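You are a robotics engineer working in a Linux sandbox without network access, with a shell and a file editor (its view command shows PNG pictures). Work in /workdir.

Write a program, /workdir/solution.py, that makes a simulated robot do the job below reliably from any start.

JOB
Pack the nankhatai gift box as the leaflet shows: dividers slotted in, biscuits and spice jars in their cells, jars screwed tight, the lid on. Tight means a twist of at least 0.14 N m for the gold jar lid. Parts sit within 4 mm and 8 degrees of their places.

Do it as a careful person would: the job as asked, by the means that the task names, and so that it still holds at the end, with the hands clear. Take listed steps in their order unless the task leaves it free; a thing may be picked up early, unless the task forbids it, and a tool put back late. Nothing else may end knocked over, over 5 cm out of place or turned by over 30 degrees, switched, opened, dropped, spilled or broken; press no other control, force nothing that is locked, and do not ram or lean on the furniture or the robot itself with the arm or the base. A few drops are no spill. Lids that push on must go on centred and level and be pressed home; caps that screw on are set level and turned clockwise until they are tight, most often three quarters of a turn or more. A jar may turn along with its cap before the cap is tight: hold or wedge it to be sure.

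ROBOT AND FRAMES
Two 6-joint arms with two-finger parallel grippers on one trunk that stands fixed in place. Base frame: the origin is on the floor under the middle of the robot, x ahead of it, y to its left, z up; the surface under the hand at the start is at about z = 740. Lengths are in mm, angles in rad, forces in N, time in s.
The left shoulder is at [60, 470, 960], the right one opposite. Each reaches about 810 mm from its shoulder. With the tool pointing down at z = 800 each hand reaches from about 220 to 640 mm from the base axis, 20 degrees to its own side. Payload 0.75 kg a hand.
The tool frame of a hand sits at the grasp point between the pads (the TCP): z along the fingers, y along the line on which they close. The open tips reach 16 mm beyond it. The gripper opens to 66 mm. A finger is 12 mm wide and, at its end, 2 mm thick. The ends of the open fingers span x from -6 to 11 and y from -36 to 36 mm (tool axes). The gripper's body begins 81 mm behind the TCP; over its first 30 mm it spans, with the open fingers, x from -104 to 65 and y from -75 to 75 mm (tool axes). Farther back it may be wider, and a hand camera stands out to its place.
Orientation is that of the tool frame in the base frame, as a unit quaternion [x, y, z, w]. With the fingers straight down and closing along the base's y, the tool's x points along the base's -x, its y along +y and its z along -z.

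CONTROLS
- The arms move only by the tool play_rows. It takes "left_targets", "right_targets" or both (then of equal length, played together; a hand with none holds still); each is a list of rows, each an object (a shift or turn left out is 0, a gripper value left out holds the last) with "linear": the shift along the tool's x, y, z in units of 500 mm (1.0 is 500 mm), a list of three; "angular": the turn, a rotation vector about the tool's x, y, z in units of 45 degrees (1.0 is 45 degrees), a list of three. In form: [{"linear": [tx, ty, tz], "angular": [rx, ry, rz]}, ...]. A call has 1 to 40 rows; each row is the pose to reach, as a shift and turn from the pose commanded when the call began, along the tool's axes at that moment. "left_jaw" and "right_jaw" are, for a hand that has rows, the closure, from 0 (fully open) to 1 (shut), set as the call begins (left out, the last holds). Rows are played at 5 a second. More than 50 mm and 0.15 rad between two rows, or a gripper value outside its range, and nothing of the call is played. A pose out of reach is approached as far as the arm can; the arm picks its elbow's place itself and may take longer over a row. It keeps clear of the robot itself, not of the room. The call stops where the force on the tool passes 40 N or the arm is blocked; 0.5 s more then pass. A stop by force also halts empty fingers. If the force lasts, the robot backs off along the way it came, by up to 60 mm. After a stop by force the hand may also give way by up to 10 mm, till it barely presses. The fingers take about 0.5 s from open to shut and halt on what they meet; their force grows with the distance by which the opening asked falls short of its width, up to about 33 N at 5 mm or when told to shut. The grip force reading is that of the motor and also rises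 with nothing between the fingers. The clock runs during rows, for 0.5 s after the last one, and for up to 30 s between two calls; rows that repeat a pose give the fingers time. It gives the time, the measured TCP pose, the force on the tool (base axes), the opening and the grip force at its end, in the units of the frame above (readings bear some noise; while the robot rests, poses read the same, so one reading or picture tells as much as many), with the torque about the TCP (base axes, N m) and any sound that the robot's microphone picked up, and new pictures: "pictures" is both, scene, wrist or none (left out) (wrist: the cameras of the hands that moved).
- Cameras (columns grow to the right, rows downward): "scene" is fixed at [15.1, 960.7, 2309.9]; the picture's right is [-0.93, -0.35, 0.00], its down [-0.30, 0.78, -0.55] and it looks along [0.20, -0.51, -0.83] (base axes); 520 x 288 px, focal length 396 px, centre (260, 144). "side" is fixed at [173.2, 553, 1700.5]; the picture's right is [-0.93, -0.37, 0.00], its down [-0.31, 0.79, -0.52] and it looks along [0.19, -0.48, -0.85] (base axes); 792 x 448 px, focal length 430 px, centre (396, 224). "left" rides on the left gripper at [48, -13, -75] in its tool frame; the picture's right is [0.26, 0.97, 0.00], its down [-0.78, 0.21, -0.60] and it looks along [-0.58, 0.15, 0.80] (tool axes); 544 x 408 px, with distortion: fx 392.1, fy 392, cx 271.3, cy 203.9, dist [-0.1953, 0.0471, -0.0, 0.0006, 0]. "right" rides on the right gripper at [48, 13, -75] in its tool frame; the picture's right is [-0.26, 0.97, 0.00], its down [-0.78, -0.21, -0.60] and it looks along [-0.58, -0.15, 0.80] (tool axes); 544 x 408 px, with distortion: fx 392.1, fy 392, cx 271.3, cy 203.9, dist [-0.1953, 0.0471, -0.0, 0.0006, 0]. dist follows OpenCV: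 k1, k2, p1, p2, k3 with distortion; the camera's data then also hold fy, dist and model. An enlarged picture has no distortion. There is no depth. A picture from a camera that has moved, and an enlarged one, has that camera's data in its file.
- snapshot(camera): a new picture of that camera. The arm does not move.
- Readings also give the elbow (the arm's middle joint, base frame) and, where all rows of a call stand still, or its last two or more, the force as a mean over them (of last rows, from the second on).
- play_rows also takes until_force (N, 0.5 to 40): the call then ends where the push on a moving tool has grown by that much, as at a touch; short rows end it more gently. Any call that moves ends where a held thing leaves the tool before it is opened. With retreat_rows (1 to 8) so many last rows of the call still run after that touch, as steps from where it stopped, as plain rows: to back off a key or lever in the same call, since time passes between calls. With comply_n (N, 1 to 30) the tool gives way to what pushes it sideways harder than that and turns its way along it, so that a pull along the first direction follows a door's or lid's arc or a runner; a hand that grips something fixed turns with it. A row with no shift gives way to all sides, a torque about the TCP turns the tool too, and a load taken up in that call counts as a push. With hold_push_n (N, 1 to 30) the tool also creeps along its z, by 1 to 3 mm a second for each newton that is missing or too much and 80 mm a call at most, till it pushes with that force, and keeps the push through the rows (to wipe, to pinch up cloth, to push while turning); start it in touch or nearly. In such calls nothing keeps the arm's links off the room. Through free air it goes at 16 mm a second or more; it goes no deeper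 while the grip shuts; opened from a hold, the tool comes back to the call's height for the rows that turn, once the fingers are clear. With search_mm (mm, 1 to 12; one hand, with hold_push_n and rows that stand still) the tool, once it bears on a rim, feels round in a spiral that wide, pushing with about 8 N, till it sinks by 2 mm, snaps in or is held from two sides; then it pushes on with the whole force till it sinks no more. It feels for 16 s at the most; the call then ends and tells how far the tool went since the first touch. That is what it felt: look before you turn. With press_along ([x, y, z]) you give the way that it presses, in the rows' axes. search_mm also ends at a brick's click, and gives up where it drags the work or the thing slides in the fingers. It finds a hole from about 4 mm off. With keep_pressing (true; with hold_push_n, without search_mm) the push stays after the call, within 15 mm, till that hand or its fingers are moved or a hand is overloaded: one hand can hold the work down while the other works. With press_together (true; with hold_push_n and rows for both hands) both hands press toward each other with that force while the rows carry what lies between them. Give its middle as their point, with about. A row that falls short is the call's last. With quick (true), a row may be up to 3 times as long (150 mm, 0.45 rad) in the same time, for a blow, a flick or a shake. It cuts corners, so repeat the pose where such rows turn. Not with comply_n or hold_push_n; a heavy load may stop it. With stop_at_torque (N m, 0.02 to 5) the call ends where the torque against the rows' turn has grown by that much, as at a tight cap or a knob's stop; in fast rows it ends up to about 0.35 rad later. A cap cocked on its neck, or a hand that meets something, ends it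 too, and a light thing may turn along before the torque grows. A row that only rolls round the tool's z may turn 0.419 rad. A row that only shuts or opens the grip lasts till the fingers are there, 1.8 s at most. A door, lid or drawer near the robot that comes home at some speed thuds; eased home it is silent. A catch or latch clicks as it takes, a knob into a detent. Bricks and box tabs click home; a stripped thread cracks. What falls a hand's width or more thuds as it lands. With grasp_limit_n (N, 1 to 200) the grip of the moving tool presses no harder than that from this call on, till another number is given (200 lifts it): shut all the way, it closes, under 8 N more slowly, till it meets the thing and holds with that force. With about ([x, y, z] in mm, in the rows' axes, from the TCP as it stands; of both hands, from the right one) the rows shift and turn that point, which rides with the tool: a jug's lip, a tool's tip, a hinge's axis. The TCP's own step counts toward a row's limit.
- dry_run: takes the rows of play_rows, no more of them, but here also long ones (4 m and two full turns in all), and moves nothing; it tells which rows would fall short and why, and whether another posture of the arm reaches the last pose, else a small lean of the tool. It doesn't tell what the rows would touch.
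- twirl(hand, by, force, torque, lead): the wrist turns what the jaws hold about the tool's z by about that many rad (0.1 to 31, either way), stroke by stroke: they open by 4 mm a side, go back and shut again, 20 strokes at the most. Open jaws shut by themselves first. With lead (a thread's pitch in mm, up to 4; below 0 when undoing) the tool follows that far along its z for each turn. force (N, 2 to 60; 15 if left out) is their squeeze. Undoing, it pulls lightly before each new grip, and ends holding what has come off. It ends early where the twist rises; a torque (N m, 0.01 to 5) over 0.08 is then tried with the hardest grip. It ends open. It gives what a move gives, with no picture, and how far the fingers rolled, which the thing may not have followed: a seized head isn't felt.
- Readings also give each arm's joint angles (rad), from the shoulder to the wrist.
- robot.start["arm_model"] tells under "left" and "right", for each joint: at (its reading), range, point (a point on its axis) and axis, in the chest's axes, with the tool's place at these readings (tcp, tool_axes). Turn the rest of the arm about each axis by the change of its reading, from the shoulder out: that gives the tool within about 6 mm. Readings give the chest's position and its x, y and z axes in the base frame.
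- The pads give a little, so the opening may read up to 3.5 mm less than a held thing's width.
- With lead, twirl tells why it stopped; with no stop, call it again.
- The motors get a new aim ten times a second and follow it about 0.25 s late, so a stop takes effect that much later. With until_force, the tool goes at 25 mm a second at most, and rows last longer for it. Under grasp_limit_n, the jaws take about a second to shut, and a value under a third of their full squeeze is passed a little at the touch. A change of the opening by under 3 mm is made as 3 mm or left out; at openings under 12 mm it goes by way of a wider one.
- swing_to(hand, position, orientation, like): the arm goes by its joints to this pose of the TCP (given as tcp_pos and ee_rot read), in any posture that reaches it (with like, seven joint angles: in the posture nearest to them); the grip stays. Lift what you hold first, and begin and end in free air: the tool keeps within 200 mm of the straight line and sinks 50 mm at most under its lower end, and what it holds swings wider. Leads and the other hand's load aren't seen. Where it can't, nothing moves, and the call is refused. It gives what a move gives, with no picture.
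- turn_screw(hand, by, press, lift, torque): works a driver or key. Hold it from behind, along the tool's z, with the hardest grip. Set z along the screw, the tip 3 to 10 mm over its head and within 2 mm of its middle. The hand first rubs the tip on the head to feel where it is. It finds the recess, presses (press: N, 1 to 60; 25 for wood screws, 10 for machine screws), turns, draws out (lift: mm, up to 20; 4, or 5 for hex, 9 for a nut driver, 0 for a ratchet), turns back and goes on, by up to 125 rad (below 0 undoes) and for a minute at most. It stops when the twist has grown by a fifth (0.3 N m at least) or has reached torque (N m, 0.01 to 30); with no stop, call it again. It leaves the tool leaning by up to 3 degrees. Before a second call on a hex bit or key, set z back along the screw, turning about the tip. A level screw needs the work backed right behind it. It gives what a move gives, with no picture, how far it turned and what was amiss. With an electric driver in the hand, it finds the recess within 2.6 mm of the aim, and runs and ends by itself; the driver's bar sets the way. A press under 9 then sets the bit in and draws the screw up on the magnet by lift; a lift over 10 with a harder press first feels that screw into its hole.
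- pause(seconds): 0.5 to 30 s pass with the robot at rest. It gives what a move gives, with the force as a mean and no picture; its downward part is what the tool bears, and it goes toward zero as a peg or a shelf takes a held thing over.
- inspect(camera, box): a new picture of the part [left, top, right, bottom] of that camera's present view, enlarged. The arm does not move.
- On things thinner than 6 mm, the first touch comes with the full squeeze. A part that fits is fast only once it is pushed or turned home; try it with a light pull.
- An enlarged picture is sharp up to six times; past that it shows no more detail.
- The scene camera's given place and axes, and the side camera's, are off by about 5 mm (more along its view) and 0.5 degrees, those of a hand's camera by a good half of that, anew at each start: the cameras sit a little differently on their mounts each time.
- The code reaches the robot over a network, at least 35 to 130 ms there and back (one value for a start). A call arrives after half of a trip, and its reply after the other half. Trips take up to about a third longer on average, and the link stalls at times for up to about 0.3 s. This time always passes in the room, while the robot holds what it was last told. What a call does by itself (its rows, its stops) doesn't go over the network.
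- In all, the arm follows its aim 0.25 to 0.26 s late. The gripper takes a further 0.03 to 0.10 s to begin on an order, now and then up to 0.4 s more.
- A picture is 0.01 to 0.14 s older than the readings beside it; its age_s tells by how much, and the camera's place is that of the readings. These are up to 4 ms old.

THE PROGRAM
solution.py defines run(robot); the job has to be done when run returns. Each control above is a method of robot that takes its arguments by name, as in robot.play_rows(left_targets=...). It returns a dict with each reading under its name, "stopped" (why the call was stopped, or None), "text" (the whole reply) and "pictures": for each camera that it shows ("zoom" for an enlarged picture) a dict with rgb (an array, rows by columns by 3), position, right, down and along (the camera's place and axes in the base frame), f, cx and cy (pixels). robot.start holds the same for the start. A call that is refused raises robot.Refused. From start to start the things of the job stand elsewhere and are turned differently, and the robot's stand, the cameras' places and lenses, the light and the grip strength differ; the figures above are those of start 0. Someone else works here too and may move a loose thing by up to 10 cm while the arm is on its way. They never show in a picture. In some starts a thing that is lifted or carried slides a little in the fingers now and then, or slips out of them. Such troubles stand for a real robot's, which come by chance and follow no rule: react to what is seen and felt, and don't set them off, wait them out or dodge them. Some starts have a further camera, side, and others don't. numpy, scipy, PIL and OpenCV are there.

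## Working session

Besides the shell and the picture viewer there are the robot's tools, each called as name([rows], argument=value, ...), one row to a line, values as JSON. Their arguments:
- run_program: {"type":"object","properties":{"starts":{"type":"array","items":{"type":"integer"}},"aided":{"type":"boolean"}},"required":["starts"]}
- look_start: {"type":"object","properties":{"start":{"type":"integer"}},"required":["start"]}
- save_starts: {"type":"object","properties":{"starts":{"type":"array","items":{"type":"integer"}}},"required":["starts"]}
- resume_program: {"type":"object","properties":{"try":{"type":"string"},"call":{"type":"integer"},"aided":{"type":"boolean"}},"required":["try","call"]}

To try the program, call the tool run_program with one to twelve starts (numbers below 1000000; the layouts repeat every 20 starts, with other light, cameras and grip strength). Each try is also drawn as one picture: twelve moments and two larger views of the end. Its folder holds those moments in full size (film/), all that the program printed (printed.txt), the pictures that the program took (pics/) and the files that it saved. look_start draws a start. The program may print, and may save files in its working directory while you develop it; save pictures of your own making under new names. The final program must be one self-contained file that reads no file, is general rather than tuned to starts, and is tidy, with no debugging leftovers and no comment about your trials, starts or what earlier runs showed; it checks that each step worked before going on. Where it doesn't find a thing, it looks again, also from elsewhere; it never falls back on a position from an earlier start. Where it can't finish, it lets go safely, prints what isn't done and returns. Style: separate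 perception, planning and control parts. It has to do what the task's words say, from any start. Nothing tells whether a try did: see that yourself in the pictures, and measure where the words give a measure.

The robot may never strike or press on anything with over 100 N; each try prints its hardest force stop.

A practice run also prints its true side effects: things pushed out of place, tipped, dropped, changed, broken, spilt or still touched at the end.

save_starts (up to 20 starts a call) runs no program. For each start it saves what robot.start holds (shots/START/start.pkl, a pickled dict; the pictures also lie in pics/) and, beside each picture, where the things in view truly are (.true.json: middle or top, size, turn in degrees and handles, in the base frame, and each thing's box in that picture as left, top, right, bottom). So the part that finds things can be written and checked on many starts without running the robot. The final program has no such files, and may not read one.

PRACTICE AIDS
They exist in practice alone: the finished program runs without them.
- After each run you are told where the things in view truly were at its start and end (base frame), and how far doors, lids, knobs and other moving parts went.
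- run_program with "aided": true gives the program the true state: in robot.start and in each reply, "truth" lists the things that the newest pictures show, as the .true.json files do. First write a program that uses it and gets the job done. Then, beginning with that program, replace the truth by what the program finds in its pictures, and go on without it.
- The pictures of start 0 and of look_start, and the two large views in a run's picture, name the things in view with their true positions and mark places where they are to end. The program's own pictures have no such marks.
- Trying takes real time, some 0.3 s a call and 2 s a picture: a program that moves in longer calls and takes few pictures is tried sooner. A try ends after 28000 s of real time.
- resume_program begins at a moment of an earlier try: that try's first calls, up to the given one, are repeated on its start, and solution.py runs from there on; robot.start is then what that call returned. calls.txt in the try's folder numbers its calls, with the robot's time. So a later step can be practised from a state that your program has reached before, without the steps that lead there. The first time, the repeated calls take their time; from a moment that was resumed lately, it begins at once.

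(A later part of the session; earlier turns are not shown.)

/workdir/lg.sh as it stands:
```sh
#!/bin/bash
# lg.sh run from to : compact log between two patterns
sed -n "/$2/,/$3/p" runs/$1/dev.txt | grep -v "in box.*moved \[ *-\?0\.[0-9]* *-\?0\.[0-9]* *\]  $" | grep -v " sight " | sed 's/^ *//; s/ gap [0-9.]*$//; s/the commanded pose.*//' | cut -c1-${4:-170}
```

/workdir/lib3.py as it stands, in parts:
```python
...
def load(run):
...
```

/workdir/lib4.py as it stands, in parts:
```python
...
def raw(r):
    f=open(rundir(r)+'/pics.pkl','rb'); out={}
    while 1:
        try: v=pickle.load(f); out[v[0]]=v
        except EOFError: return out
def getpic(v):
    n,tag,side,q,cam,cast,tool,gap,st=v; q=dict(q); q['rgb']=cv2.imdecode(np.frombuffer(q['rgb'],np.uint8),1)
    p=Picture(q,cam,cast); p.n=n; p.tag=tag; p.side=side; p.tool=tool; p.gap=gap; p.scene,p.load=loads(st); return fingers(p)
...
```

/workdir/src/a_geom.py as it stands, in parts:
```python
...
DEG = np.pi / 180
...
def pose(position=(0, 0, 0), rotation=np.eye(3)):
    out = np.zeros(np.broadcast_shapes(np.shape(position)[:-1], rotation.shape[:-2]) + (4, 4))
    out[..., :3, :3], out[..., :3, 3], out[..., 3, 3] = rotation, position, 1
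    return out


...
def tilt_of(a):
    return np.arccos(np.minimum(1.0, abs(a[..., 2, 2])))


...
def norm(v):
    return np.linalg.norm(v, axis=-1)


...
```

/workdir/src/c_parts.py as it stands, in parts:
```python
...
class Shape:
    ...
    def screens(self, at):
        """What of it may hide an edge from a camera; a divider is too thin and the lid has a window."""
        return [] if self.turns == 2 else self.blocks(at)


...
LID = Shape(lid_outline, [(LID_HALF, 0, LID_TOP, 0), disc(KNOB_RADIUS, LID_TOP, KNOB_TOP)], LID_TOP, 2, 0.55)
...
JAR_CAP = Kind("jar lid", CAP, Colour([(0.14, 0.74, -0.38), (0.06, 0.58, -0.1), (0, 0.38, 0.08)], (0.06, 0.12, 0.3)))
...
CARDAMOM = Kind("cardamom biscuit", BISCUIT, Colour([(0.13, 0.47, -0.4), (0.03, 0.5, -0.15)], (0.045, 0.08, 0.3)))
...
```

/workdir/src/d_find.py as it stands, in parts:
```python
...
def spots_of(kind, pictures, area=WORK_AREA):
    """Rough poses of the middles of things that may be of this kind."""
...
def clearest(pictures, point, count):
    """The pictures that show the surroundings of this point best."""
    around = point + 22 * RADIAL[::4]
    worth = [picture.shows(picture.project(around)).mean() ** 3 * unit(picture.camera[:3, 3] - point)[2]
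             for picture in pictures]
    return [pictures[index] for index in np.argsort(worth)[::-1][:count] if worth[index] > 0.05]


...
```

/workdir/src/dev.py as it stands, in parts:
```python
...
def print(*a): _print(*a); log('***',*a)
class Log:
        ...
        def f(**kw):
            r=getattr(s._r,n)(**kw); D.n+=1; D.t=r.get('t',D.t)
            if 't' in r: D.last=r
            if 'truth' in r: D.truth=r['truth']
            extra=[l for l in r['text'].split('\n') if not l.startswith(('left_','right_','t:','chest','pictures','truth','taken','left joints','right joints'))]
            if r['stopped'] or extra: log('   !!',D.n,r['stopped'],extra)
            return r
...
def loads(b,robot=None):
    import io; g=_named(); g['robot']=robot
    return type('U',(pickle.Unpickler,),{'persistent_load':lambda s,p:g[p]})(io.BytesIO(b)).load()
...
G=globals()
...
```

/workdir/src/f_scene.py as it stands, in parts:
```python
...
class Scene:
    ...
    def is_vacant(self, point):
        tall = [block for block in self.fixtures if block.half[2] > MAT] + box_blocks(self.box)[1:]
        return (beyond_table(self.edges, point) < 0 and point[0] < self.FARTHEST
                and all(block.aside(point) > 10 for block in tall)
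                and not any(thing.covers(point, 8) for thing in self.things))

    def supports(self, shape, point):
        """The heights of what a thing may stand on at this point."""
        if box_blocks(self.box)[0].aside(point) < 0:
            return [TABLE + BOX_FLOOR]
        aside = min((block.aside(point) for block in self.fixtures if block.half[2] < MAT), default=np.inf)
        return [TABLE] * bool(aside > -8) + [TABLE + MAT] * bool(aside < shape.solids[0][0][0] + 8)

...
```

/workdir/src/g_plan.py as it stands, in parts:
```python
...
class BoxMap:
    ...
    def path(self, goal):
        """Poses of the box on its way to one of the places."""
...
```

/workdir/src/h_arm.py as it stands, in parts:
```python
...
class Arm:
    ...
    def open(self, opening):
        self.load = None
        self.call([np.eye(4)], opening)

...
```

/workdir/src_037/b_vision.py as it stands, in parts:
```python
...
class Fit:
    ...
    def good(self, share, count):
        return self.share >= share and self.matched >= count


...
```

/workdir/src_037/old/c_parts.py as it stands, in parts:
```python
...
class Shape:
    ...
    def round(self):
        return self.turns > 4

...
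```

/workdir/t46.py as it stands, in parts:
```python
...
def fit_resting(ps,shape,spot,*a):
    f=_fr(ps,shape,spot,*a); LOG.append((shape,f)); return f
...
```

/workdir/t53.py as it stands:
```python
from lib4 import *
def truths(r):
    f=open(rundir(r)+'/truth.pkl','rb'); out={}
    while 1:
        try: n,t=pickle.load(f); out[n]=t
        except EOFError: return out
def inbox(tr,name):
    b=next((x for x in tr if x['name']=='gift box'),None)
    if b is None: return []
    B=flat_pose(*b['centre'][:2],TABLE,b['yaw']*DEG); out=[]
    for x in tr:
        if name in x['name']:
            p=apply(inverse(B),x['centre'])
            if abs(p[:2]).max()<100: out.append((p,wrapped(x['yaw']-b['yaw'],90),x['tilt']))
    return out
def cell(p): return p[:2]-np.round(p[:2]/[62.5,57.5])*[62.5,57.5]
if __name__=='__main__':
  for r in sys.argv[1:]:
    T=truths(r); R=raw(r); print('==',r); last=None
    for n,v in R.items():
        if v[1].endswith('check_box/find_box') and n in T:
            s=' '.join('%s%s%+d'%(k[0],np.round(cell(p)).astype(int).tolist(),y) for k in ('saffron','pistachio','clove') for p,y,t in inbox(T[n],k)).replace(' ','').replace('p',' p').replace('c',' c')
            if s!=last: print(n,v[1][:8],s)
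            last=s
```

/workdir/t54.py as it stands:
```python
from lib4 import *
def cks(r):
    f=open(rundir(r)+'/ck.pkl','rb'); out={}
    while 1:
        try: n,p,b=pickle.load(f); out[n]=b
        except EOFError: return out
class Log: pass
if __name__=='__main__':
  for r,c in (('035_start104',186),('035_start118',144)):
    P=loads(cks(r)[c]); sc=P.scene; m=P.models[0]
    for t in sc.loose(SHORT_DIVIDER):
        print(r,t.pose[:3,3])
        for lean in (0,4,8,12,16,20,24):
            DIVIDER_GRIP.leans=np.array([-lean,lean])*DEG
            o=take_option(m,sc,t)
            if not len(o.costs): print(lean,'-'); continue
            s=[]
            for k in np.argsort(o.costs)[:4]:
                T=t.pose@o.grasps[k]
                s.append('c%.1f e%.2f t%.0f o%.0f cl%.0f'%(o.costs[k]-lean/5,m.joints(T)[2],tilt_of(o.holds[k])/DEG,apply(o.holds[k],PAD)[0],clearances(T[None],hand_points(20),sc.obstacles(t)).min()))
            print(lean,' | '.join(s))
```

run_program(starts=[124,138,127,123,136,137,121,135], aided=true)

```text
start 124: the program ran to its end; ended at 1233 s after 689 calls; force stops 0; side effects: none; picture: runs/038_start124/film.png
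truly, at the start (base frame, mm): gift box middle [554.0, -53.0, 753.0], turned -89.0 degrees; long divider middle [582.0, 232.0, 758.0], turned -89.0 degrees; long divider middle [622.0, 233.0, 758.0], turned -89.0 degrees; short divider middle [662.0, 234.0, 758.0], turned -89.0 degrees; short divider middle [702.0, 235.0, 758.0], turned -89.0 degrees; square saffron jar middle [458.0, 238.0, 770.0], turned 120.0 degrees; square pistachio jar middle [514.0, 150.0, 770.0], turned -89.0 degrees; square clove jar middle [398.0, 401.0, 762.0], turned -41.0 degrees; cardamom biscuit case middle [487.0, -305.0, 764.0], turned -90.0 degrees; rose biscuit case middle [378.0, -190.0, 762.0], turned 125.0 degrees; cocoa biscuit case middle [426.0, -474.0, 756.0], turned 139.0 degrees; cocoa biscuit case middle [487.0, -223.0, 764.0], turned -90.0 degrees; rose biscuit case middle [487.0, -387.0, 764.0], turned -90.0 degrees; cardamom biscuit case middle [405.0, -327.0, 764.0], turned 114.0 degrees; gift box lid middle [632.0, -305.0, 786.0], turned -90.0 degrees; gold jar lid middle [622.0, 449.0, 746.0], turned -18.0 degrees
truly, at the end (base frame, mm): gift box middle [408.0, -43.0, 753.0], turned -99.0 degrees; long divider middle [380.0, -38.0, 756.0], turned -100.0 degrees; long divider middle [437.0, -48.0, 756.0], turned -99.0 degrees; short divider middle [413.0, -13.0, 756.0], turned -9.0 degrees; short divider middle [403.0, -74.0, 756.0], turned -9.0 degrees; square saffron jar middle [418.0, 17.0, 768.0], turned 172.0 degrees; square pistachio jar middle [408.0, -43.0, 768.0], turned -8.0 degrees; square clove jar middle [399.0, -104.0, 768.0], turned 171.0 degrees; cardamom biscuit case middle [454.0, -116.0, 762.0], turned 21.0 degrees; rose biscuit case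 middle [464.0, -51.0, 762.0], turned 28.0 degrees; cocoa biscuit case middle [340.0, -95.0, 762.0], turned 161.0 degrees; cocoa biscuit case middle [474.0, 10.0, 762.0], turned 111.0 degrees; rose biscuit case middle [352.0, -34.0, 762.0], turned 21.0 degrees; cardamom biscuit case middle [361.0, 28.0, 762.0], turned 135.0 degrees; gift box lid middle [409.0, -43.0, 784.0], turned -100.0 degrees; gold jar lid middle [418.0, 17.0, 787.0], turned -83.0 degrees
The long divider has caught on something.
The long divider has caught on something.
The box is packed and closed.

start 138: the program ran to its end; ended at 1271 s after 730 calls; force stops 1, the hardest at 40 N; side effects: none; picture: runs/038_start138/film.png
truly, at the start (base frame, mm): gift box middle [595.0, 75.0, 753.0], turned -90.0 degrees; long divider middle [580.0, 350.0, 758.0], turned -90.0 degrees; long divider middle [620.0, 350.0, 758.0], turned -90.0 degrees; short divider middle [660.0, 350.0, 758.0], turned -90.0 degrees; short divider middle [700.0, 350.0, 758.0], turned -90.0 degrees; square saffron jar middle [617.0, 500.0, 764.0], turned 111.0 degrees; square pistachio jar middle [500.0, 218.0, 767.0], turned -97.0 degrees; square clove jar middle [533.0, 382.0, 770.0], turned -91.0 degrees; cardamom biscuit case middle [507.0, -384.0, 756.0], turned -106.0 degrees; rose biscuit case middle [379.0, -139.0, 763.0], turned -175.0 degrees; cocoa biscuit case middle [420.0, -380.0, 756.0], turned 113.0 degrees; cocoa biscuit case middle [487.0, -123.0, 764.0], turned -90.0 degrees; rose biscuit case middle [638.0, -316.0, 764.0], turned 122.0 degrees; cardamom biscuit case middle [404.0, -284.0, 764.0], turned 4.0 degrees; gift box lid middle [643.0, -149.0, 785.0], turned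 -91.0 degrees; gold jar lid middle [401.0, 374.0, 754.0], turned 72.0 degrees
truly, at the end (base frame, mm): gift box middle [413.0, 60.0, 753.0], turned -34.0 degrees; long divider middle [428.0, 84.0, 756.0], turned 146.0 degrees; long divider middle [396.0, 36.0, 756.0], turned -34.0 degrees; short divider middle [387.0, 77.0, 756.0], turned 56.0 degrees; short divider middle [438.0, 42.0, 756.0], turned 56.0 degrees; square saffron jar middle [363.0, 94.0, 768.0], turned 147.0 degrees; square pistachio jar middle [411.0, 58.0, 768.0], turned 57.0 degrees; square clove jar middle [464.0, 25.0, 768.0], turned 147.0 degrees; cardamom biscuit case middle [329.0, 45.0, 762.0], turned -20.0 degrees; rose biscuit case middle [446.0, 107.0, 762.0], turned -117.0 degrees; cocoa biscuit case middle [393.0, 141.0, 762.0], turned -69.0 degrees; cocoa biscuit case middle [434.0, -22.0, 762.0], turned 72.0 degrees; rose biscuit case middle [381.0, 13.0, 762.0], turned -152.0 degrees; cardamom biscuit case middle [496.0, 72.0, 762.0], turned 166.0 degrees; gift box lid middle [413.0, 58.0, 785.0], turned -34.0 degrees; gold jar lid middle [363.0, 94.0, 787.0], turned 43.0 degrees
Trouble: the left hand has shut to 0.0 mm instead of 8 mm.
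The rose biscuit isn't in its place.
Trouble: the left arm stopped: stopped in row 3 (left hand): the force on the tool passed its limit at 40 N (the readings are from after the stop); the commanded pose is now the measured one.
More trouble: the box is not to be found.
Not done: box lid in its place.

start 127: the program ran to its end; ended at 1300 s after 684 calls; force stops 0; side effects: none; picture: runs/038_start127/film.png
truly, at the start (base frame, mm): gift box middle [467.0, 108.0, 753.0], turned -97.0 degrees; long divider middle [480.0, 400.0, 758.0], turned -90.0 degrees; long divider middle [520.0, 400.0, 758.0], turned -90.0 degrees; short divider middle [560.0, 400.0, 758.0], turned -90.0 degrees; short divider middle [600.0, 400.0, 758.0], turned -90.0 degrees; square saffron jar middle [332.0, 574.0, 762.0], turned -2.0 degrees; square pistachio jar middle [401.0, 265.0, 767.0], turned 2.0 degrees; square clove jar middle [436.0, 541.0, 766.0], turned 172.0 degrees; cardamom biscuit case middle [315.0, -157.0, 764.0], turned 178.0 degrees; rose biscuit case middle [306.0, -71.0, 764.0], turned -55.0 degrees; cocoa biscuit case middle [322.0, -247.0, 764.0], turned -87.0 degrees; cocoa biscuit case middle [385.0, -80.0, 764.0], turned -87.0 degrees; rose biscuit case middle [392.0, -244.0, 764.0], turned -87.0 degrees; cardamom biscuit case middle [488.0, -340.0, 756.0], turned -173.0 degrees; gift box lid middle [533.0, -155.0, 786.0], turned -87.0 degrees; gold jar lid middle [513.0, 551.0, 746.0], turned 103.0 degrees
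truly, at the end (base frame, mm): gift box middle [317.0, 81.0, 753.0], turned 2.0 degrees; long divider middle [317.0, 52.0, 756.0], turned 2.0 degrees; long divider middle [315.0, 110.0, 756.0], turned 2.0 degrees; short divider middle [285.0, 79.0, 756.0], turned 93.0 degrees; short divider middle [348.0, 82.0, 756.0], turned 93.0 degrees; square saffron jar middle [253.0, 77.0, 768.0], turned 93.0 degrees; square pistachio jar middle [316.0, 80.0, 768.0], turned 3.0 degrees; square clove jar middle [379.0, 85.0, 768.0], turned 93.0 degrees; cardamom biscuit case middle [256.0, 21.0, 762.0], turned -164.0 degrees; rose biscuit case middle [315.0, 139.0, 762.0], turned 23.0 degrees; cocoa biscuit case middle [250.0, 135.0, 762.0], turned -83.0 degrees; cocoa biscuit case middle [380.0, 27.0, 762.0], turned -173.0 degrees; rose biscuit case middle [321.0, 26.0, 762.0], turned 111.0 degrees; cardamom biscuit case middle [375.0, 141.0, 762.0], turned -139.0 degrees; gift box lid middle [533.0, -155.0, 786.0], turned -87.0 degrees; gold jar lid middle [316.0, 80.0, 787.0], turned -55.0 degrees
The clove jar has caught on something.
Trouble: the jar lid is no longer where it was.
The clove jar isn't in its place.
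The cardamom biscuit isn't in its place.
The rose biscuit isn't in its place.
Not done: rose biscuit in its place; box lid in its place.

start 123: the program ran to its end; ended at 1220 s after 720 calls; force stops 0; side effects: none; picture: runs/038_start123/film.png
truly, at the start (base frame, mm): gift box middle [513.0, -26.0, 753.0], turned 83.0 degrees; long divider middle [480.0, 250.0, 758.0], turned -90.0 degrees; long divider middle [520.0, 250.0, 758.0], turned -90.0 degrees; short divider middle [560.0, 250.0, 758.0], turned -90.0 degrees; short divider middle [600.0, 250.0, 758.0], turned -90.0 degrees; square saffron jar middle [419.0, 258.0, 770.0], turned -73.0 degrees; square pistachio jar middle [410.0, 170.0, 770.0], turned -90.0 degrees; square clove jar middle [458.0, 409.0, 762.0], turned -81.0 degrees; cardamom biscuit case middle [305.0, -487.0, 756.0], turned 104.0 degrees; rose biscuit case middle [282.0, -222.0, 762.0], turned -97.0 degrees; cocoa biscuit case middle [326.0, -391.0, 764.0], turned -88.0 degrees; cocoa biscuit case middle [392.0, -225.0, 764.0], turned -88.0 degrees; rose biscuit case middle [391.0, -341.0, 764.0], turned 96.0 degrees; cardamom biscuit case middle [324.0, -309.0, 764.0], turned -88.0 degrees; gift box lid middle [542.0, -359.0, 786.0], turned -86.0 degrees; gold jar lid middle [359.0, 401.0, 746.0], turned 180.0 degrees
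truly, at the end (base frame, mm): gift box middle [338.0, -43.0, 753.0], turned 166.0 degrees; long divider middle [330.0, -71.0, 756.0], turned -14.0 degrees; long divider middle [345.0, -15.0, 756.0], turned -14.0 degrees; short divider middle [307.0, -36.0, 756.0], turned 76.0 degrees; short divider middle [368.0, -51.0, 756.0], turned 76.0 degrees; square saffron jar middle [276.0, -29.0, 768.0], turned -14.0 degrees; square pistachio jar middle [338.0, -42.0, 768.0], turned -15.0 degrees; square clove jar middle [398.0, -57.0, 768.0], turned 166.0 degrees; cardamom biscuit case middle [262.0, -82.0, 762.0], turned 131.0 degrees; rose biscuit case middle [350.0, 13.0, 762.0], turned 70.0 degrees; cocoa biscuit case middle [383.0, -115.0, 762.0], turned 107.0 degrees; cocoa biscuit case middle [291.0, 26.0, 762.0], turned -13.0 degrees; rose biscuit case middle [323.0, -99.0, 762.0], turned -69.0 degrees; cardamom biscuit case middle [412.0, -4.0, 762.0], turned 92.0 degrees; gift box lid middle [338.0, -42.0, 784.0], turned -14.0 degrees; gold jar lid middle [398.0, -57.0, 787.0], turned 99.0 degrees
The long divider has caught on something.
Trouble: the left arm stopped: stopped in row 5 (left hand): the held thing left the tool; the commanded pose is now the measured one.
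Trouble: the pistachio jar is no longer where it was.
The cardamom biscuit isn't in its place.
The box is packed and closed.

start 136: the program ran to its end; ended at 1148 s after 663 calls; force stops 0; side effects: none; picture: runs/038_start136/film.png
truly, at the start (base frame, mm): gift box middle [533.0, 95.0, 753.0], turned 6.0 degrees; long divider middle [530.0, 350.0, 758.0], turned -90.0 degrees; long divider middle [570.0, 350.0, 758.0], turned -90.0 degrees; short divider middle [610.0, 350.0, 758.0], turned -90.0 degrees; short divider middle [650.0, 350.0, 758.0], turned -90.0 degrees; square saffron jar middle [385.0, 505.0, 762.0], turned 34.0 degrees; square pistachio jar middle [326.0, 418.0, 767.0], turned -91.0 degrees; square clove jar middle [460.0, 430.0, 770.0], turned -90.0 degrees; cardamom biscuit case middle [349.0, -325.0, 764.0], turned -159.0 degrees; rose biscuit case middle [331.0, -130.0, 763.0], turned 95.0 degrees; cocoa biscuit case middle [502.0, -368.0, 756.0], turned 107.0 degrees; cocoa biscuit case middle [437.0, -123.0, 764.0], turned -90.0 degrees; rose biscuit case middle [437.0, -287.0, 764.0], turned -90.0 degrees; cardamom biscuit case middle [367.0, -205.0, 764.0], turned -90.0 degrees; gift box lid middle [582.0, -205.0, 786.0], turned -90.0 degrees; gold jar lid middle [544.0, 499.0, 746.0], turned 60.0 degrees
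truly, at the end (base frame, mm): gift box middle [385.0, 37.0, 753.0], turned 89.0 degrees; long divider middle [356.0, 38.0, 756.0], turned 90.0 degrees; long divider middle [414.0, 37.0, 756.0], turned 89.0 degrees; short divider middle [385.0, 6.0, 756.0], turned 0.0 degrees; short divider middle [385.0, 69.0, 756.0], turned 180.0 degrees; square saffron jar middle [385.0, 99.0, 768.0], turned 0.0 degrees; square pistachio jar middle [384.0, 38.0, 768.0], turned -89.0 degrees; square clove jar middle [384.0, -24.0, 768.0], turned -92.0 degrees; cardamom biscuit case middle [442.0, -27.0, 762.0], turned -55.0 degrees; rose biscuit case middle [326.0, 36.0, 762.0], turned -26.0 degrees; cocoa biscuit case middle [442.0, 100.0, 762.0], turned -102.0 degrees; cocoa biscuit case middle [325.0, -27.0, 762.0], turned 90.0 degrees; rose biscuit case middle [442.0, 37.0, 762.0], turned 106.0 degrees; cardamom biscuit case middle [327.0, 100.0, 762.0], turned -105.0 degrees; gift box lid middle [384.0, 36.0, 784.0], turned -90.0 degrees; gold jar lid middle [385.0, 99.0, 787.0], turned -46.0 degrees
The long divider has caught on something.
The cocoa biscuit isn't in its place.
The box is packed and closed.

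start 137: the program ran to its end; ended at 727 s after 407 calls; force stops 4, the hardest at 44 N; side effects: none; picture: runs/038_start137/film.png
truly, at the start (base frame, mm): gift box middle [454.0, -64.0, 753.0], turned 14.0 degrees; long divider middle [530.0, 200.0, 758.0], turned -90.0 degrees; long divider middle [570.0, 200.0, 758.0], turned -90.0 degrees; short divider middle [610.0, 200.0, 758.0], turned -90.0 degrees; short divider middle [650.0, 200.0, 758.0], turned -90.0 degrees; square saffron jar middle [469.0, 248.0, 770.0], turned -79.0 degrees; square pistachio jar middle [460.0, 120.0, 770.0], turned -90.0 degrees; square clove jar middle [547.0, 353.0, 762.0], turned -83.0 degrees; cardamom biscuit case middle [444.0, -338.0, 764.0], turned -92.0 degrees; rose biscuit case middle [376.0, -254.0, 764.0], turned -92.0 degrees; cocoa biscuit case middle [423.0, -529.0, 756.0], turned 108.0 degrees; cocoa biscuit case middle [446.0, -256.0, 764.0], turned -92.0 degrees; rose biscuit case middle [402.0, -428.0, 764.0], turned 132.0 degrees; cardamom biscuit case middle [374.0, -336.0, 764.0], turned -92.0 degrees; gift box lid middle [589.0, -343.0, 786.0], turned -92.0 degrees; gold jar lid middle [473.0, 405.0, 746.0], turned -56.0 degrees
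truly, at the end (base frame, mm): gift box middle [370.0, -31.0, 753.0], turned -1.0 degrees; long divider middle [371.0, -2.0, 756.0], turned -1.0 degrees; long divider middle [370.0, -59.0, 756.0], turned -1.0 degrees; short divider middle [339.0, -30.0, 756.0], turned -90.0 degrees; short divider middle [401.0, -31.0, 756.0], turned -91.0 degrees; square saffron jar middle [433.0, -33.0, 768.0], turned -1.0 degrees; square pistachio jar middle [372.0, -31.0, 768.0], turned 180.0 degrees; square clove jar middle [312.0, -27.0, 768.0], turned 179.0 degrees; cardamom biscuit case middle [444.0, -338.0, 764.0], turned -92.0 degrees; rose biscuit case middle [376.0, -254.0, 764.0], turned -92.0 degrees; cocoa biscuit case middle [423.0, -529.0, 756.0], turned 108.0 degrees; cocoa biscuit case middle [446.0, -256.0, 764.0], turned -92.0 degrees; rose biscuit case middle [402.0, -428.0, 764.0], turned 132.0 degrees; cardamom biscuit case middle [377.0, -337.0, 764.0], turned -91.0 degrees; gift box lid middle [589.0, -343.0, 786.0], turned -92.0 degrees; gold jar lid middle [473.0, 405.0, 746.0], turned -56.0 degrees
The long divider has caught on something.
Trouble: the right arm stopped: stopped in row 4 (right hand): the force on the tool passed its limit at 40 N (the readings are from after the stop); the commanded pose is now the measured one.
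Trouble: the right arm stopped: stopped in row 5 (right hand): the force on the tool passed its limit at 44 N (the readings are from after the stop); the commanded pose is now the measured one.
Trouble: the right arm stopped: stopped in row 4 (right hand): the force on the tool passed its limit at 43 N (the readings are from after the stop); the commanded pose is now the measured one.
Trouble: the right arm stopped: stopped in row 4 (right hand): the force on the tool passed its limit at 41 N (the readings are from after the stop); the commanded pose is now the measured one.
Not done: lid on the saffron jar; lid on the pistachio jar; lid on the clove jar; saffron jar screwed tight; pistachio jar screwed tight; clove jar screwed tight; cocoa biscuit in its place; rose biscuit in its place; cardamom biscuit in its place; cardamom biscuit in its place; rose biscuit in its place; cocoa biscuit in its place; box lid in its place.

start 121: the program crashed; ended at 634 s after 360 calls; force stops 0; side effects: none; picture: runs/038_start121/film.png
truly, at the start (base frame, mm): gift box middle [498.0, -83.0, 753.0], turned -93.0 degrees; long divider middle [490.0, 185.0, 758.0], turned -94.0 degrees; long divider middle [530.0, 182.0, 758.0], turned -94.0 degrees; short divider middle [570.0, 180.0, 758.0], turned -94.0 degrees; short divider middle [610.0, 177.0, 758.0], turned -94.0 degrees; square saffron jar middle [443.0, 233.0, 770.0], turned -1.0 degrees; square pistachio jar middle [371.0, 91.0, 770.0], turned 80.0 degrees; square clove jar middle [333.0, 306.0, 770.0], turned -135.0 degrees; cardamom biscuit case middle [335.0, -536.0, 756.0], turned -153.0 degrees; rose biscuit case middle [300.0, -246.0, 764.0], turned -34.0 degrees; cocoa biscuit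 case middle [317.0, -437.0, 764.0], turned -90.0 degrees; cocoa biscuit case middle [387.0, -273.0, 764.0], turned -90.0 degrees; rose biscuit case middle [494.0, -531.0, 756.0], turned -166.0 degrees; cardamom biscuit case middle [317.0, -355.0, 764.0], turned -90.0 degrees; gift box lid middle [532.0, -355.0, 786.0], turned -90.0 degrees; gold jar lid middle [558.0, 393.0, 746.0], turned -176.0 degrees
truly, at the end (base frame, mm): gift box middle [326.0, -43.0, 753.0], turned 180.0 degrees; long divider middle [326.0, -14.0, 756.0], turned 180.0 degrees; long divider middle [326.0, -72.0, 756.0], turned 180.0 degrees; short divider middle [357.0, -43.0, 756.0], turned -90.0 degrees; short divider middle [294.0, -43.0, 756.0], turned -90.0 degrees; square saffron jar middle [386.0, -42.0, 768.0], turned -90.0 degrees; square pistachio jar middle [325.0, -39.0, 768.0], turned 180.0 degrees; square clove jar middle [263.0, -44.0, 768.0], turned -180.0 degrees; cardamom biscuit case middle [335.0, -536.0, 756.0], turned -153.0 degrees; rose biscuit case middle [300.0, -246.0, 764.0], turned -34.0 degrees; cocoa biscuit case middle [317.0, -437.0, 764.0], turned -90.0 degrees; cocoa biscuit case middle [387.0, -273.0, 764.0], turned -90.0 degrees; rose biscuit case middle [494.0, -531.0, 756.0], turned -166.0 degrees; cardamom biscuit case middle [317.0, -355.0, 764.0], turned -90.0 degrees; gift box lid middle [532.0, -355.0, 786.0], turned -90.0 degrees; gold jar lid middle [386.0, -42.0, 790.0], turned -56.0 degrees
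The short divider has caught on something.
The saffron jar isn't in its place.
Traceback (most recent call last):
  File "solution.py", line 2244, in run
    try: _run(Log(robot))
         ~~~~^^^^^^^^^^^^
  File "solution.py", line 2133, in run
    packer.work()
    ~~~~~~~~~~~^^
  File "solution.py", line 1864, in work
    self.do(easiest_step(self.models, self.scene))
    ~~~~~~~^^^^^^^^^^^^^^^^^^^^^^^^^^^^^^^^^^^^^^^
  File "solution.py", line 2181, in w
    r=fn(*a,**k)
  File "solution.py", line 1892, in do
    return self.check_lid(arm, thing) if thing.shape is LID else self.check_part(arm, thing, step)
                                                                 ~~~~~~~~~~~~~~~^^^^^^^^^^^^^^^^^^
  File "solution.py", line 2039, in check_part
    jar.shape, jar.pose = CLOSED_JAR, shifted(jar.pose, (thing.pose - jar.pose)[:3, 3] * [1, 1, 0])
                                              ^^^^^^^^
AttributeError: 'NoneType' object has no attribute 'pose'

start 135: the program crashed; ended at 504 s after 282 calls; force stops 0; side effects: none; picture: runs/038_start135/film.png
truly, at the start (base frame, mm): gift box middle [597.0, 98.0, 753.0], turned -90.0 degrees; long divider middle [530.0, 350.0, 758.0], turned -90.0 degrees; long divider middle [570.0, 350.0, 758.0], turned -90.0 degrees; short divider middle [610.0, 350.0, 758.0], turned -90.0 degrees; short divider middle [650.0, 350.0, 758.0], turned -90.0 degrees; square saffron jar middle [361.0, 507.0, 762.0], turned 129.0 degrees; square pistachio jar middle [463.0, 294.0, 770.0], turned -11.0 degrees; square clove jar middle [483.0, 369.0, 770.0], turned -75.0 degrees; cardamom biscuit case middle [442.0, -196.0, 764.0], turned -94.0 degrees; rose biscuit case middle [378.0, -109.0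, 764.0], turned -94.0 degrees; cocoa biscuit case middle [356.0, -309.0, 764.0], turned -74.0 degrees; cocoa biscuit case middle [448.0, -115.0, 764.0], turned -94.0 degrees; cardamom biscuit case middle [372.0, -191.0, 764.0], turned -94.0 degrees; gift box lid middle [586.0, -207.0, 786.0], turned -94.0 degrees; gold jar lid middle [485.0, 473.0, 753.0], turned -167.0 degrees; gold jar lid middle [380.0, 350.0, 754.0], turned 90.0 degrees
truly, at the end (base frame, mm): gift box middle [411.0, 96.0, 753.0], turned -89.0 degrees; long divider middle [440.0, 96.0, 756.0], turned 91.0 degrees; long divider middle [382.0, 96.0, 756.0], turned -89.0 degrees; short divider middle [411.0, 127.0, 756.0], turned 1.0 degrees; short divider middle [411.0, 65.0, 756.0], turned -179.0 degrees; square saffron jar middle [412.0, 160.0, 768.0], turned 90.0 degrees; square pistachio jar middle [414.0, 94.0, 768.0], turned 1.0 degrees; square clove jar middle [414.0, 33.0, 768.0], turned -91.0 degrees; cardamom biscuit case middle [442.0, -196.0, 764.0], turned -94.0 degrees; rose biscuit case middle [378.0, -109.0, 764.0], turned -94.0 degrees; cocoa biscuit case middle [356.0, -309.0, 764.0], turned -74.0 degrees; cocoa biscuit case middle [448.0, -115.0, 764.0], turned -94.0 degrees; rose biscuit case middle [520.0, -361.0, 756.0], turned 115.0 degrees; cardamom biscuit case middle [372.0, -191.0, 764.0], turned -94.0 degrees; gift box lid middle [586.0, -207.0, 786.0], turned -94.0 degrees; gold jar lid middle [480.0, 474.0, 753.0], turned -167.0 degrees
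The short divider has caught on something.
The pistachio jar isn't in its place.
Traceback (most recent call last):
  File "solution.py", line 2244, in run
    try: _run(Log(robot))
         ~~~~^^^^^^^^^^^^
  File "solution.py", line 2133, in run
    packer.work()
    ~~~~~~~~~~~^^
  File "solution.py", line 1864, in work
    self.do(easiest_step(self.models, self.scene))
    ~~~~~~~^^^^^^^^^^^^^^^^^^^^^^^^^^^^^^^^^^^^^^^
  File "solution.py", line 2181, in w
    r=fn(*a,**k)
  File "solution.py", line 1892, in do
    return self.check_lid(arm, thing) if thing.shape is LID else self.check_part(arm, thing, step)
                                                                 ~~~~~~~~~~~~~~~^^^^^^^^^^^^^^^^^^
  File "solution.py", line 2039, in check_part
    jar.shape, jar.pose = CLOSED_JAR, shifted(jar.pose, (thing.pose - jar.pose)[:3, 3] * [1, 1, 0])
                                              ^^^^^^^^
AttributeError: 'NoneType' object has no attribute 'pose'
```

```bash
cd /workdir; tail -12 runs/038_start121/dev.txt | cut -c1-150; tail -12 runs/038_start135/dev.txt | cut -c1-150;  grep -n "STEP\|SLIDE" runs/038_start137/dev.txt | cut -c1-100; ./lg.sh 038_start137 "STEP 7" "More" 200 | head -24; grep -h stroke runs/038_*/dev.txt | cut -c1-170
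```

```text
     press 2.5 [-1.9 1.9 0.4 0.7 0.3 0.2] [-4.7, 6.3, 5.8]
  lower 0.4 [-2.0 2.1 0.4 0.7 0.3 0.2]
  p93 box 398/508 w0.72 [-0.7 0.3 0.0 -0.0 0.1 -0.1] 
    p93 in box saffron jar 11/12 [1.8 2.7 0.0 0.0 0.0 1.4] moved [-1.4 -2.4] BAD 
  p94 box 242/278 w0.82 [0.3 0.8 0.6 -0.1 0.1 -0.0] 
    p94 in box saffron jar 13/14 [3.1 -1.9 0.0 0.0 0.0 0.4] moved [-2.6  2.2] BAD 
  p95 box 215/243 w0.85 [-0.2 -0.8 0.9 0.2 -0.0 0.2] 
    p95 in box saffron jar 11/13 [1.1 2.3 0.0 0.0 0.0 1.1] moved [-0.7 -2. ] BAD 
*** The saffron jar isn't in its place.
    p95 in box jar lid 49/63 [2.0 -0.7 0.0 0.0 0.0 0.2] moved [ 0.1 -0.7]  
    p95 in box pistachio jar 60/85 [0.2 -2.8 0.0 0.0 0.0 -1.3] moved [-0.6 -0.5]  
    p95 in box clove jar 57/74 [0.0 0.6 0.0 -0.0 -0.0 1.7] moved [-0.3  0.2]  
     press 2.5 [-0.4 -0.5 0.4 0.1 0.0 -0.0] [0.4, 0.3, 7.2]
  lower 0.4 [-0.4 -0.5 0.4 0.1 0.0 -0.0]
  p77 box 420/564 w0.70 [0.0 -0.1 -0.6 -0.0 -0.2 -0.1] 
    p77 in box saffron jar 73/89 [-1.6 1.5 0.0 0.0 0.0 -0.5] moved [-0.1 -0.2]  
    p77 in box pistachio jar 14/17 [1.2 1.6 0.0 0.0 0.0 -1.5] moved [-1.1  0.4] BAD 
  p78 box 341/409 w0.74 [-0.3 0.2 -0.7 -0.1 -0.2 -0.0] 
    p78 in box pistachio jar 7/9 [2.7 3.2 0.0 0.0 0.0 -2.3] moved [ 0.5 -1. ] BAD 
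  p79 box 361/415 w0.81 [-0.1 -0.1 -0.5 -0.2 -0.2 -0.1] 
    p79 in box pistachio jar 11/11 [1.8 4.4 0.0 0.0 0.0 0.3] moved [ 1.6 -0.1] BAD 
*** The pistachio jar isn't in its place.
    p79 in box jar lid 45/55 [1.8 3.0 0.0 0.0 -0.0 0.1] moved [0.7 0.5]  
    p79 in box clove jar 57/94 [0.1 2.0 0.0 -0.0 0.0 0.7] moved [ 0.4 -0.1]  
26:STEP 1 long divider in its place call 124 t 210 real 406
27:SLIDE right [452.9 -63.7] -166 -> [370. -30.] -180 10
51:STEP 0 long divider in its place call 157 t 290 real 535
82:STEP 2 short divider in its place call 191 t 366 real 667
101:STEP 3 short divider in its place call 212 t 407 real 728
121:STEP 6 clove jar in its place call 234 t 443 real 772
139:STEP 5 pistachio jar in its place call 254 t 475 real 810
158:STEP 4 saffron jar in its place call 274 t 508 real 848
180:STEP 9 lid on the clove jar call 296 t 547 real 890
211:STEP 9 lid on the clove jar call 324 t 595 real 953
254:STEP 9 lid on the clove jar call 352 t 639 real 1009
296:STEP 9 lid on the clove jar call 379 t 681 real 1064
     stroke False [ 0.2  0.5 -4.4] q2.90 gap 40.5 : 5 -1 5 -0 6 1 7 0 8 1 8 2 7 5 7 3 7 -0 5 0 2 1 7 7 0 -0 4 2
     stroke True [-1.5 -0.4 -3.3] q-1.98 gap 40.3 : -1 10 7 16 19 20 19
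     stroke False [ 0.2  0.9 -3.7] q2.85 gap 40.4 : 0 1 1 2 -1 3 -3 3 5 -0 0 -1 0 -2 0 -1 -1 0 2
     stroke True [-1.  -0.  -2.6] q-1.86 gap 40.6 : -1 8 7 10 13 14 18 17 22
     stroke False [ 1.2 -1.4 -3.5] q2.85 gap 40.2 : -4 -7 0 1 2 -4 -7 -2 -2 -4 -3 -6 -4 1 -8 1 -4 -0 -3
     stroke True [ 0.1 -0.5 -1. ] q-1.91 gap 40.7 : -0 6 11 10 13 16 20 19
     stroke False [ 2.2  2.3 -1.7] q2.84 gap 40.9 : 3 -2 0 -2 -2 -5 1 -0 0 -2 -0 -3 -0 -2 -1 -2 -3 -3 0
     stroke True [ 0.1  1.1 -1.8] q-1.75 gap 40.3 : 6 1 4 18 19 18 23
     stroke False [-1.1 -1.9 -4.3] q2.84 gap 40.7 : 1 -1 1 -3 -1 2 1 1 -1 -2 -1 -0 -1 1 0 3 2 0 2
     stroke True [0.3 0.9 1.9] q-1.88 gap 40.3 : 3 5 18 24 25
     stroke False [-0.1  0.7 -3.9] q2.84 gap 40.7 : -2 1 2 1 -0 2 1 -0 1 1 3 2 3 5 2 3 4 3 2
     stroke True [ 0.3 -0.2 -1.6] q-1.81 gap 40.5 : -2 5 13 21 16 24
     stroke False [ 1.8 -0.  -2.9] q2.84 gap 40.9 : -4 -4 -1 -3 1 -1 2 2 -4 1 2 -4 -2 -4 0 -0 -2 -2 -1
     stroke True [ 0.1  0.1 -0.3] q-1.81 gap 40.5 : -2 3 12 13 17 25
     stroke False [ 0.2 -1.7 -3.7] q2.84 gap 40.5 : -3 -2 -2 -3 -4 -5 -4 -3 0 -2 -1 1 -0 -2 -1 -2 -2 -1 1
     stroke True [-0.1 -0.9 -2. ] q-1.87 gap 40.9 : -2 4 16 19 21
     stroke False [-0.1  0.8 -4.1] q2.84 gap 40.7 : -4 1 3 5 -2 -4 -2 -1 0 -4 -2 1 1 -0 -0 1 1 -1 -0
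     stroke True [-0.9  2.4 -3.3] q-1.69 gap 41.1 : -4 4 14 11 16 15 23 19
     stroke False [ 1.  -0.1 -2.9] q2.84 gap 40.6 : -0 3 -2 -2 -3 -2 -0 2 1 1 1 -1 1 1 1 4 -4 3 -4
     stroke True [-0.3  0.5 -2. ] q-1.93 gap 40.5 : -2 6 10 11 11 19 18 20
     stroke False [ 1.8  0.2 -2.2] q2.84 gap 40.5 : -4 -2 -3 -2 -3 -5 -1 -3 -1 -1 -1 1 -1 1 -0 -1 -2 -2 3
     stroke True [ 1.1  0.6 -2.3] q-1.81 gap 40.6 : 2 2 13 18 18 24
     stroke False [ 1.9 -0.2 -3. ] q2.85 gap 40.6 : 1 -4 -5 2 -5 1 -6 -4 -3 -3 -3 -0 0 -1 2 -2 -2 -2 0
     stroke True [ 0.3  1.1 -1.2] q-1.75 gap 40.3 : -3 2 14 15 16 15 28
     stroke False [ 0.5 -1.  -2.4] q2.85 gap 40.7 : -5 -4 -5 -1 0 1 3 2 -0 0 -0 2 -4 -2 -2 1 -2 0 -3
     stroke True [ 0.3  2.7 -3.4] q-1.62 gap 40.5 : -1 8 7 12 12 17 14 10 5 10 18 23 18
     stroke False [-0.1  0.5 -5.2] q2.06 gap 40.5 : 2 -1 0 0 1 3 3 -0 2 1 3 5 0 3 7 -2 2 -2
     stroke True [ 0.9 -1.4 -3.4] q-0.67 gap 40.7 : 2 -2 3 -1 4 11 4 15 17 14 17 20 23
     stroke False [ 1.2 -0.4 -4.7] q2.84 gap 40.7 : 1 -3 -4 -3 -1 -3 -4 -2 -4 -1 -1 0 -1 1 -0 1 3 -3 -0
     stroke True [ 0.7  0.2 -1.1] q-1.93 gap 40.7 : -0 6 7 9 11 16 20 24
```

```bash
cd /workdir; sed -n 180,254p runs/038_start137/dev.txt | grep -v "stops so far" | sed 's/^ *//' | cut -c1-130 | head -48; python3 - <<'EOF'
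from t53 import *
T=truths('038_start137'); R=raw('038_start137')
print([(n,v[1]) for n,v in R.items() if n>76][:14])
EOF
```

```text
STEP 9 lid on the clove jar call 296 t 547 real 890
p91 box 457/568 w0.78 [1.0 0.4 0.3 -0.2 -0.1 0.1] 
p91 in box clove jar 65/92 [0.4 2.4 0.0 -0.0 -0.0 -8.0] moved [ 0.  -0.3]  
locate right jar lid [ 374.8 -337.3  758.9]
p92 resting 48/53 [-3.7 -0.7 4.9 2.3 -10.0 -0.9] z 763.8
p93 refit jar lid 46/48 [0.2 -0.4 -0.3 -1.8 1.6 -0.3] 
move c304 [0.5 -0.1 0.2 0.1 0.2 -0.1] e2.17 tilt 3 gap 60.1
move c305 [-0.0 -0.3 1.2 -0.2 0.1 -0.4] e2.17 tilt 3 gap 60.1
shut c306 40.0 [1.1 0.7 -0.4 0.1 -0.3 0.5]
move c307 [0.7 0.6 -0.9 0.1 0.0 0.3] e2.15 tilt 3 gap 40.0
p94 held 23/34 32/34 33/38 31/34 [1.0 0.6 -2.3 0.0 -1.7 0.0] 
p94 box 262/323 w0.73 [-0.1 0.4 0.1 -0.1 0.0 -0.1] 
move c310 [3.8 6.3 14.5 1.3 -0.6 0.2] e1.13 tilt 7 gap 40.0
move c311 [3.0 5.5 12.4 1.4 -1.1 -0.2] e1.15 tilt 7 gap 40.3
*** Trouble: the right arm stopped: stopped in row 4 (right hand): the force on the tool passed its limit at 40 N (the readings ar
p95 box 432/594 w0.65 [-0.6 -0.1 0.8 -0.1 0.0 0.1] 
p95 in box saffron jar 64/84 [-0.3 1.2 0.0 0.0 0.0 -0.9] moved [0.4 0.2]  
p95 in box clove jar 59/92 [0.5 1.9 0.0 -0.0 -0.0 -4.7] moved [-0.1  0.4]  
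p95 in box pistachio jar 61/89 [-3.1 0.3 0.0 -0.0 -0.0 0.6] moved [ 0.8 -0.3]  
STEP 9 lid on the clove jar call 324 t 595 real 953
p96 box 485/595 w0.75 [0.7 0.3 0.4 -0.2 -0.1 0.1] 
p96 in box clove jar 67/92 [-0.3 1.9 0.0 -0.0 -0.0 -5.7] moved [0.8 0.1]  
locate right jar lid [ 373.6 -335.9  765. ]
p97 resting 49/56 [2.0 -0.8 -0.3 1.0 -9.2 -0.9] z 764.7
p98 refit jar lid 45/48 [-0.1 0.5 -0.7 -0.8 1.6 -0.1] 
move c331 [0.2 0.4 1.0 0.1 0.0 0.0] e2.14 tilt 2 gap 60.1
move c332 [-0.4 -0.4 0.4 0.1 0.3 -0.1] e2.14 tilt 2 gap 60.1
shut c333 40.0 [0.7 -0.4 -0.2 -0.1 -0.1 -0.5]
move c334 [0.4 -1.1 -1.7 -0.2 -0.1 -0.4] e2.13 tilt 2 gap 40.0
p99 held 30/33 33/37 32/33 30/34 [-0.8 0.0 0.0 -0.0 0.0 -0.0] 
p99 box 270/325 w0.76 [-0.1 -0.2 0.2 -0.1 0.1 -0.1] 
move c337 [2.1 4.5 12.5 1.1 -0.5 0.4] e1.19 tilt 6 gap 40.0
move c338 [2.1 4.3 11.0 1.3 -0.8 -0.0] e1.20 tilt 6 gap 40.0
move c339 [2.4 4.1 10.4 1.3 -0.6 -0.1] e1.20 tilt 6 gap 40.2
*** Trouble: the right arm stopped: stopped in row 5 (right hand): the force on the tool passed its limit at 44 N (the readings ar
p100 box 437/596 w0.66 [-0.3 0.3 0.5 -0.1 -0.0 -0.1] 
p100 in box saffron jar 64/84 [-0.1 1.3 0.0 -0.0 0.0 -0.9] moved [-0.2 -0.1]  
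p100 in box clove jar 72/92 [-1.2 1.1 0.0 -0.0 -0.0 -1.7] moved [0.9 0.7]  
p100 in box pistachio jar 62/89 [-3.1 0.3 0.0 -0.0 0.0 1.3] moved [0. 0.]  
STEP 9 lid on the clove jar call 352 t 639 real 1009
[(77, 'do/put/line_up'), (78, 'do/check_box/find_box'), (79, 'do/locate/look_closely'), (80, 'do/grasp'), (81, 'do/put/line_up'), (82, 'do/check_box/find_box'), (83, 'do/locate/look_closely'), (84, 'do/grasp'), (85, 'do/put/line_up'), (86, 'do/check_box/find_box'), (87, 'do/locate/look_closely'), (88, 'do/grasp'), (89, 'do/put/line_up'), (90, 'do/check_box/find_box')]
```

```bash
cd /workdir; grep "stock" runs/038_start137/dev.txt | cut -c1-700; cat t46.py | head -30; cat > t65.py <<'EOF'
from t54 import *
import json
from multiprocessing import Pool
def one(r):
    try: K=cks(r); R=raw(r); P=loads(K[min(K)])
    except Exception as e: return ['%s fail %s'%(r,e)]
    sc=P.scene; ps=[getpic(v) for v in R.values() if v[1]=='survey'][:18]; out=[]
    if not ps: return []
    tr=json.load(open('/workdir/shots/%d/pics/000_scene.true.json'%(int(r.split('start')[1])%20))); tr=tr if isinstance(tr,list) else tr['things']
    sc.things=[t for t in sc.things if t.shape is LID]
    for kind in (JAR_CAP,CARDAMOM):
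        for spot in [s for s in spots_of(kind,ps) if sc.is_vacant(s[:3,3]) and clearest(ps,s[:3,3],1)][:7]:
            pt=spot[:3,3]; f=fit_resting(clearest(ps,pt,4),kind.shape,spot,sc.supports(kind.shape,pt),sc.screens())
            if not f.good(kind.shape.proof*.85,20): continue
            t=min(tr,key=lambda t:norm(t['centre'][:2]-pt[:2])); name=t['name'] if norm(t['centre'][:2]-pt[:2])<25 else '?'
            out.append((kind.name[:7],name[:10],round(f.share,2),round(f.pose[2,3]-max(sc.supports(kind.shape,pt)),1),round(tilt_of(f.pose)/DEG),r))
    return out
if __name__=='__main__':
    rs=[os.path.basename(d) for d in sorted(glob.glob('/workdir/runs/03[158]_*'))]
    A=sum(Pool(8).map(one,rs),[]); pickle.dump(A,open('err.pkl','wb'))
    import collections; G=collections.defaultdict(list)
    for a in A:
        if isinstance(a,str): print(a[:80])
        else: G[a[:2]].append(a[2:])
    for k,v in sorted(G.items()): print(k,len(v),' '.join('%.2f/%.0f/%d'%x[:3] for x in sorted(v)))
EOF
sed -i '1a import os' t65.py; nproc; OMP_NUM_THREADS=1 python3 t65.py
```

```text
  p41 stock [('saffro', 467, 247, 749, 0), ('rose b', 376, -253, 749, 0), ('cocoa ', 445, -255, 748, 0), ('short ', 648, 200, 748, 0), ('long d', 568, 200, 748, 0), ('short ', 608, 200, 748, 0), ('clove ', 545, 353, 740, 0), ('jar li', 470, 405, 740, 0), ('rose b', 401, -427, 748, 0), ('long d', 528, 200, 748, 0), ('jar li', 375, -337, 759, 12), ('box li', 588, -342, 749, 0), ('jar li', 377, 132, 747, 0), ('pistac', 458, 119, 751, 0), ('cocoa ', 422, -529, 739, 0), ('cardam', 443, -337, 749, 0)] missing ['cardamom biscuit']
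  p59 stock [] missing ['cardamom biscuit']
from lib4 import *
T=pickle.load(open('/workdir/truth_all.pkl','rb'))
_fr=fit_resting; LOG=[]
def fit_resting(ps,shape,spot,*a):
    f=_fr(ps,shape,spot,*a); LOG.append((shape,f)); return f
import lib4; lib4.fit_resting=fit_resting
key={'long divider':'long divider','short divider':'short divider','saffron jar':'saffron','pistachio jar':'pistachio','clove jar':'clove','jar lid':'gold jar','box lid':'box lid','cocoa biscuit':'cocoa','rose biscuit':'rose','cardamom biscuit':'cardamom'}
for d in sorted(sum((glob.glob('runs/'+a) for a in sys.argv[1:]),[])):
    r=d[5:]; s=int(r.split('start')[1]); R=raw(r); t0=time.time()
    ps=[getpic(v) for n,v in R.items() if 'survey' in v[1]][:18]
    sc=ps[-1].scene; sc.things=[]; sc.misses=[]; sc.edges,sc.fixtures=find_surroundings(ps,sc.box); LOG.clear(); sc.take_stock(ps)
    out=[]
    for t in sc.things:
        tr=[x for x in T[s%20] if key[t.kind.name] in x['name']]
        e=min([norm(np.array(x['centre'][:2])-t.middle[:2]) for x in tr] or [-1])
        f=[f for sh,f in LOG if f.pose is t.pose][0]
        out.append("%s %.2f %.0f%s"%(t.kind.name[:4],f.share,e," t%.0f"%(tilt_of(t.pose)/DEG) if tilt_of(t.pose)>DEG else ""))

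    print(r,'%.0fs'%(time.time()-t0),[k.name for k in KINDS if sc.missing(k)],'|'.join(sorted(out)))
2
('cardamo', '?') 5 0.39/-8/0 0.40/-14/19 0.42/-14/18 0.44/-14/4 0.54/-14/14
('cardamo', 'cardamom b') 42 0.45/-2/0 0.49/2/0 0.53/1/0 0.54/-0/0 0.54/1/0 0.55/0/5 0.55/1/0 0.55/1/0 0.55/2/0 0.56/1/0 0.56/2/0 0.57/2/0 0.60/-1/0 0.60/1/0 0.60/1/0 0.61/1/0 0.61/1/0 0.61/1/0 0.62/-0/0 0.62/0/0 0.62/0/0 0.62/1/0 0.62/1/0 0.62/2/0 0.63/1/0 0.65/-1/0 0.65/-0/0 0.65/1/0 0.65/1/0 0.66/1/0 0.68/-0/0 0.68/1/0 0.68/1/0 0.69/1/0 0.70/0/0 0.71/1/0 0.72/0/0 0.73/-1/0 0.74/2/0 0.75/0/0 0.76/-0/0 0.77/1/0
('cardamo', 'gold jar l') 2 0.39/-14/8 0.43/-9/19
('jar lid', '?') 42 0.65/1/0 0.69/0/0 0.73/1/0 0.75/0/0 0.75/1/0 0.76/2/0 0.77/-0/0 0.77/1/0 0.77/1/0 0.77/1/0 0.78/0/0 0.78/1/0 0.78/1/0 0.79/-4/18 0.79/-2/12 0.79/1/0 0.80/-2/0 0.80/-0/12 0.81/1/0 0.81/1/0 0.82/-1/17 0.82/0/0 0.82/2/0 0.83/-3/18 0.84/-2/11 0.84/-0/0 0.84/0/0 0.84/2/0 0.85/0/0 0.85/1/6 0.86/2/5 0.87/-6/0 0.87/-1/0 0.87/-0/0 0.88/-1/14 0.89/2/7 0.90/-1/0 0.91/-8/5 0.92/-1/0 0.94/-2/15 0.95/-2/17 0.95/-2/0
('jar lid', 'cardamom b') 3 0.65/9/0 0.88/11/12 0.88/13/10
('jar lid', 'gold jar l') 21 0.74/2/0 0.76/-0/0 0.79/2/0 0.80/-1/0 0.80/1/4 0.81/2/5 0.84/-7/8 0.84/0/0 0.85/-1/21 0.86/-9/6 0.88/-7/0 0.88/-7/6 0.89/1/0 0.90/-1/21 0.91/-0/0 0.92/-7/0 0.92/-6/7 0.93/-8/4 0.94/1/0 0.95/-1/0 0.95/1/0
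```

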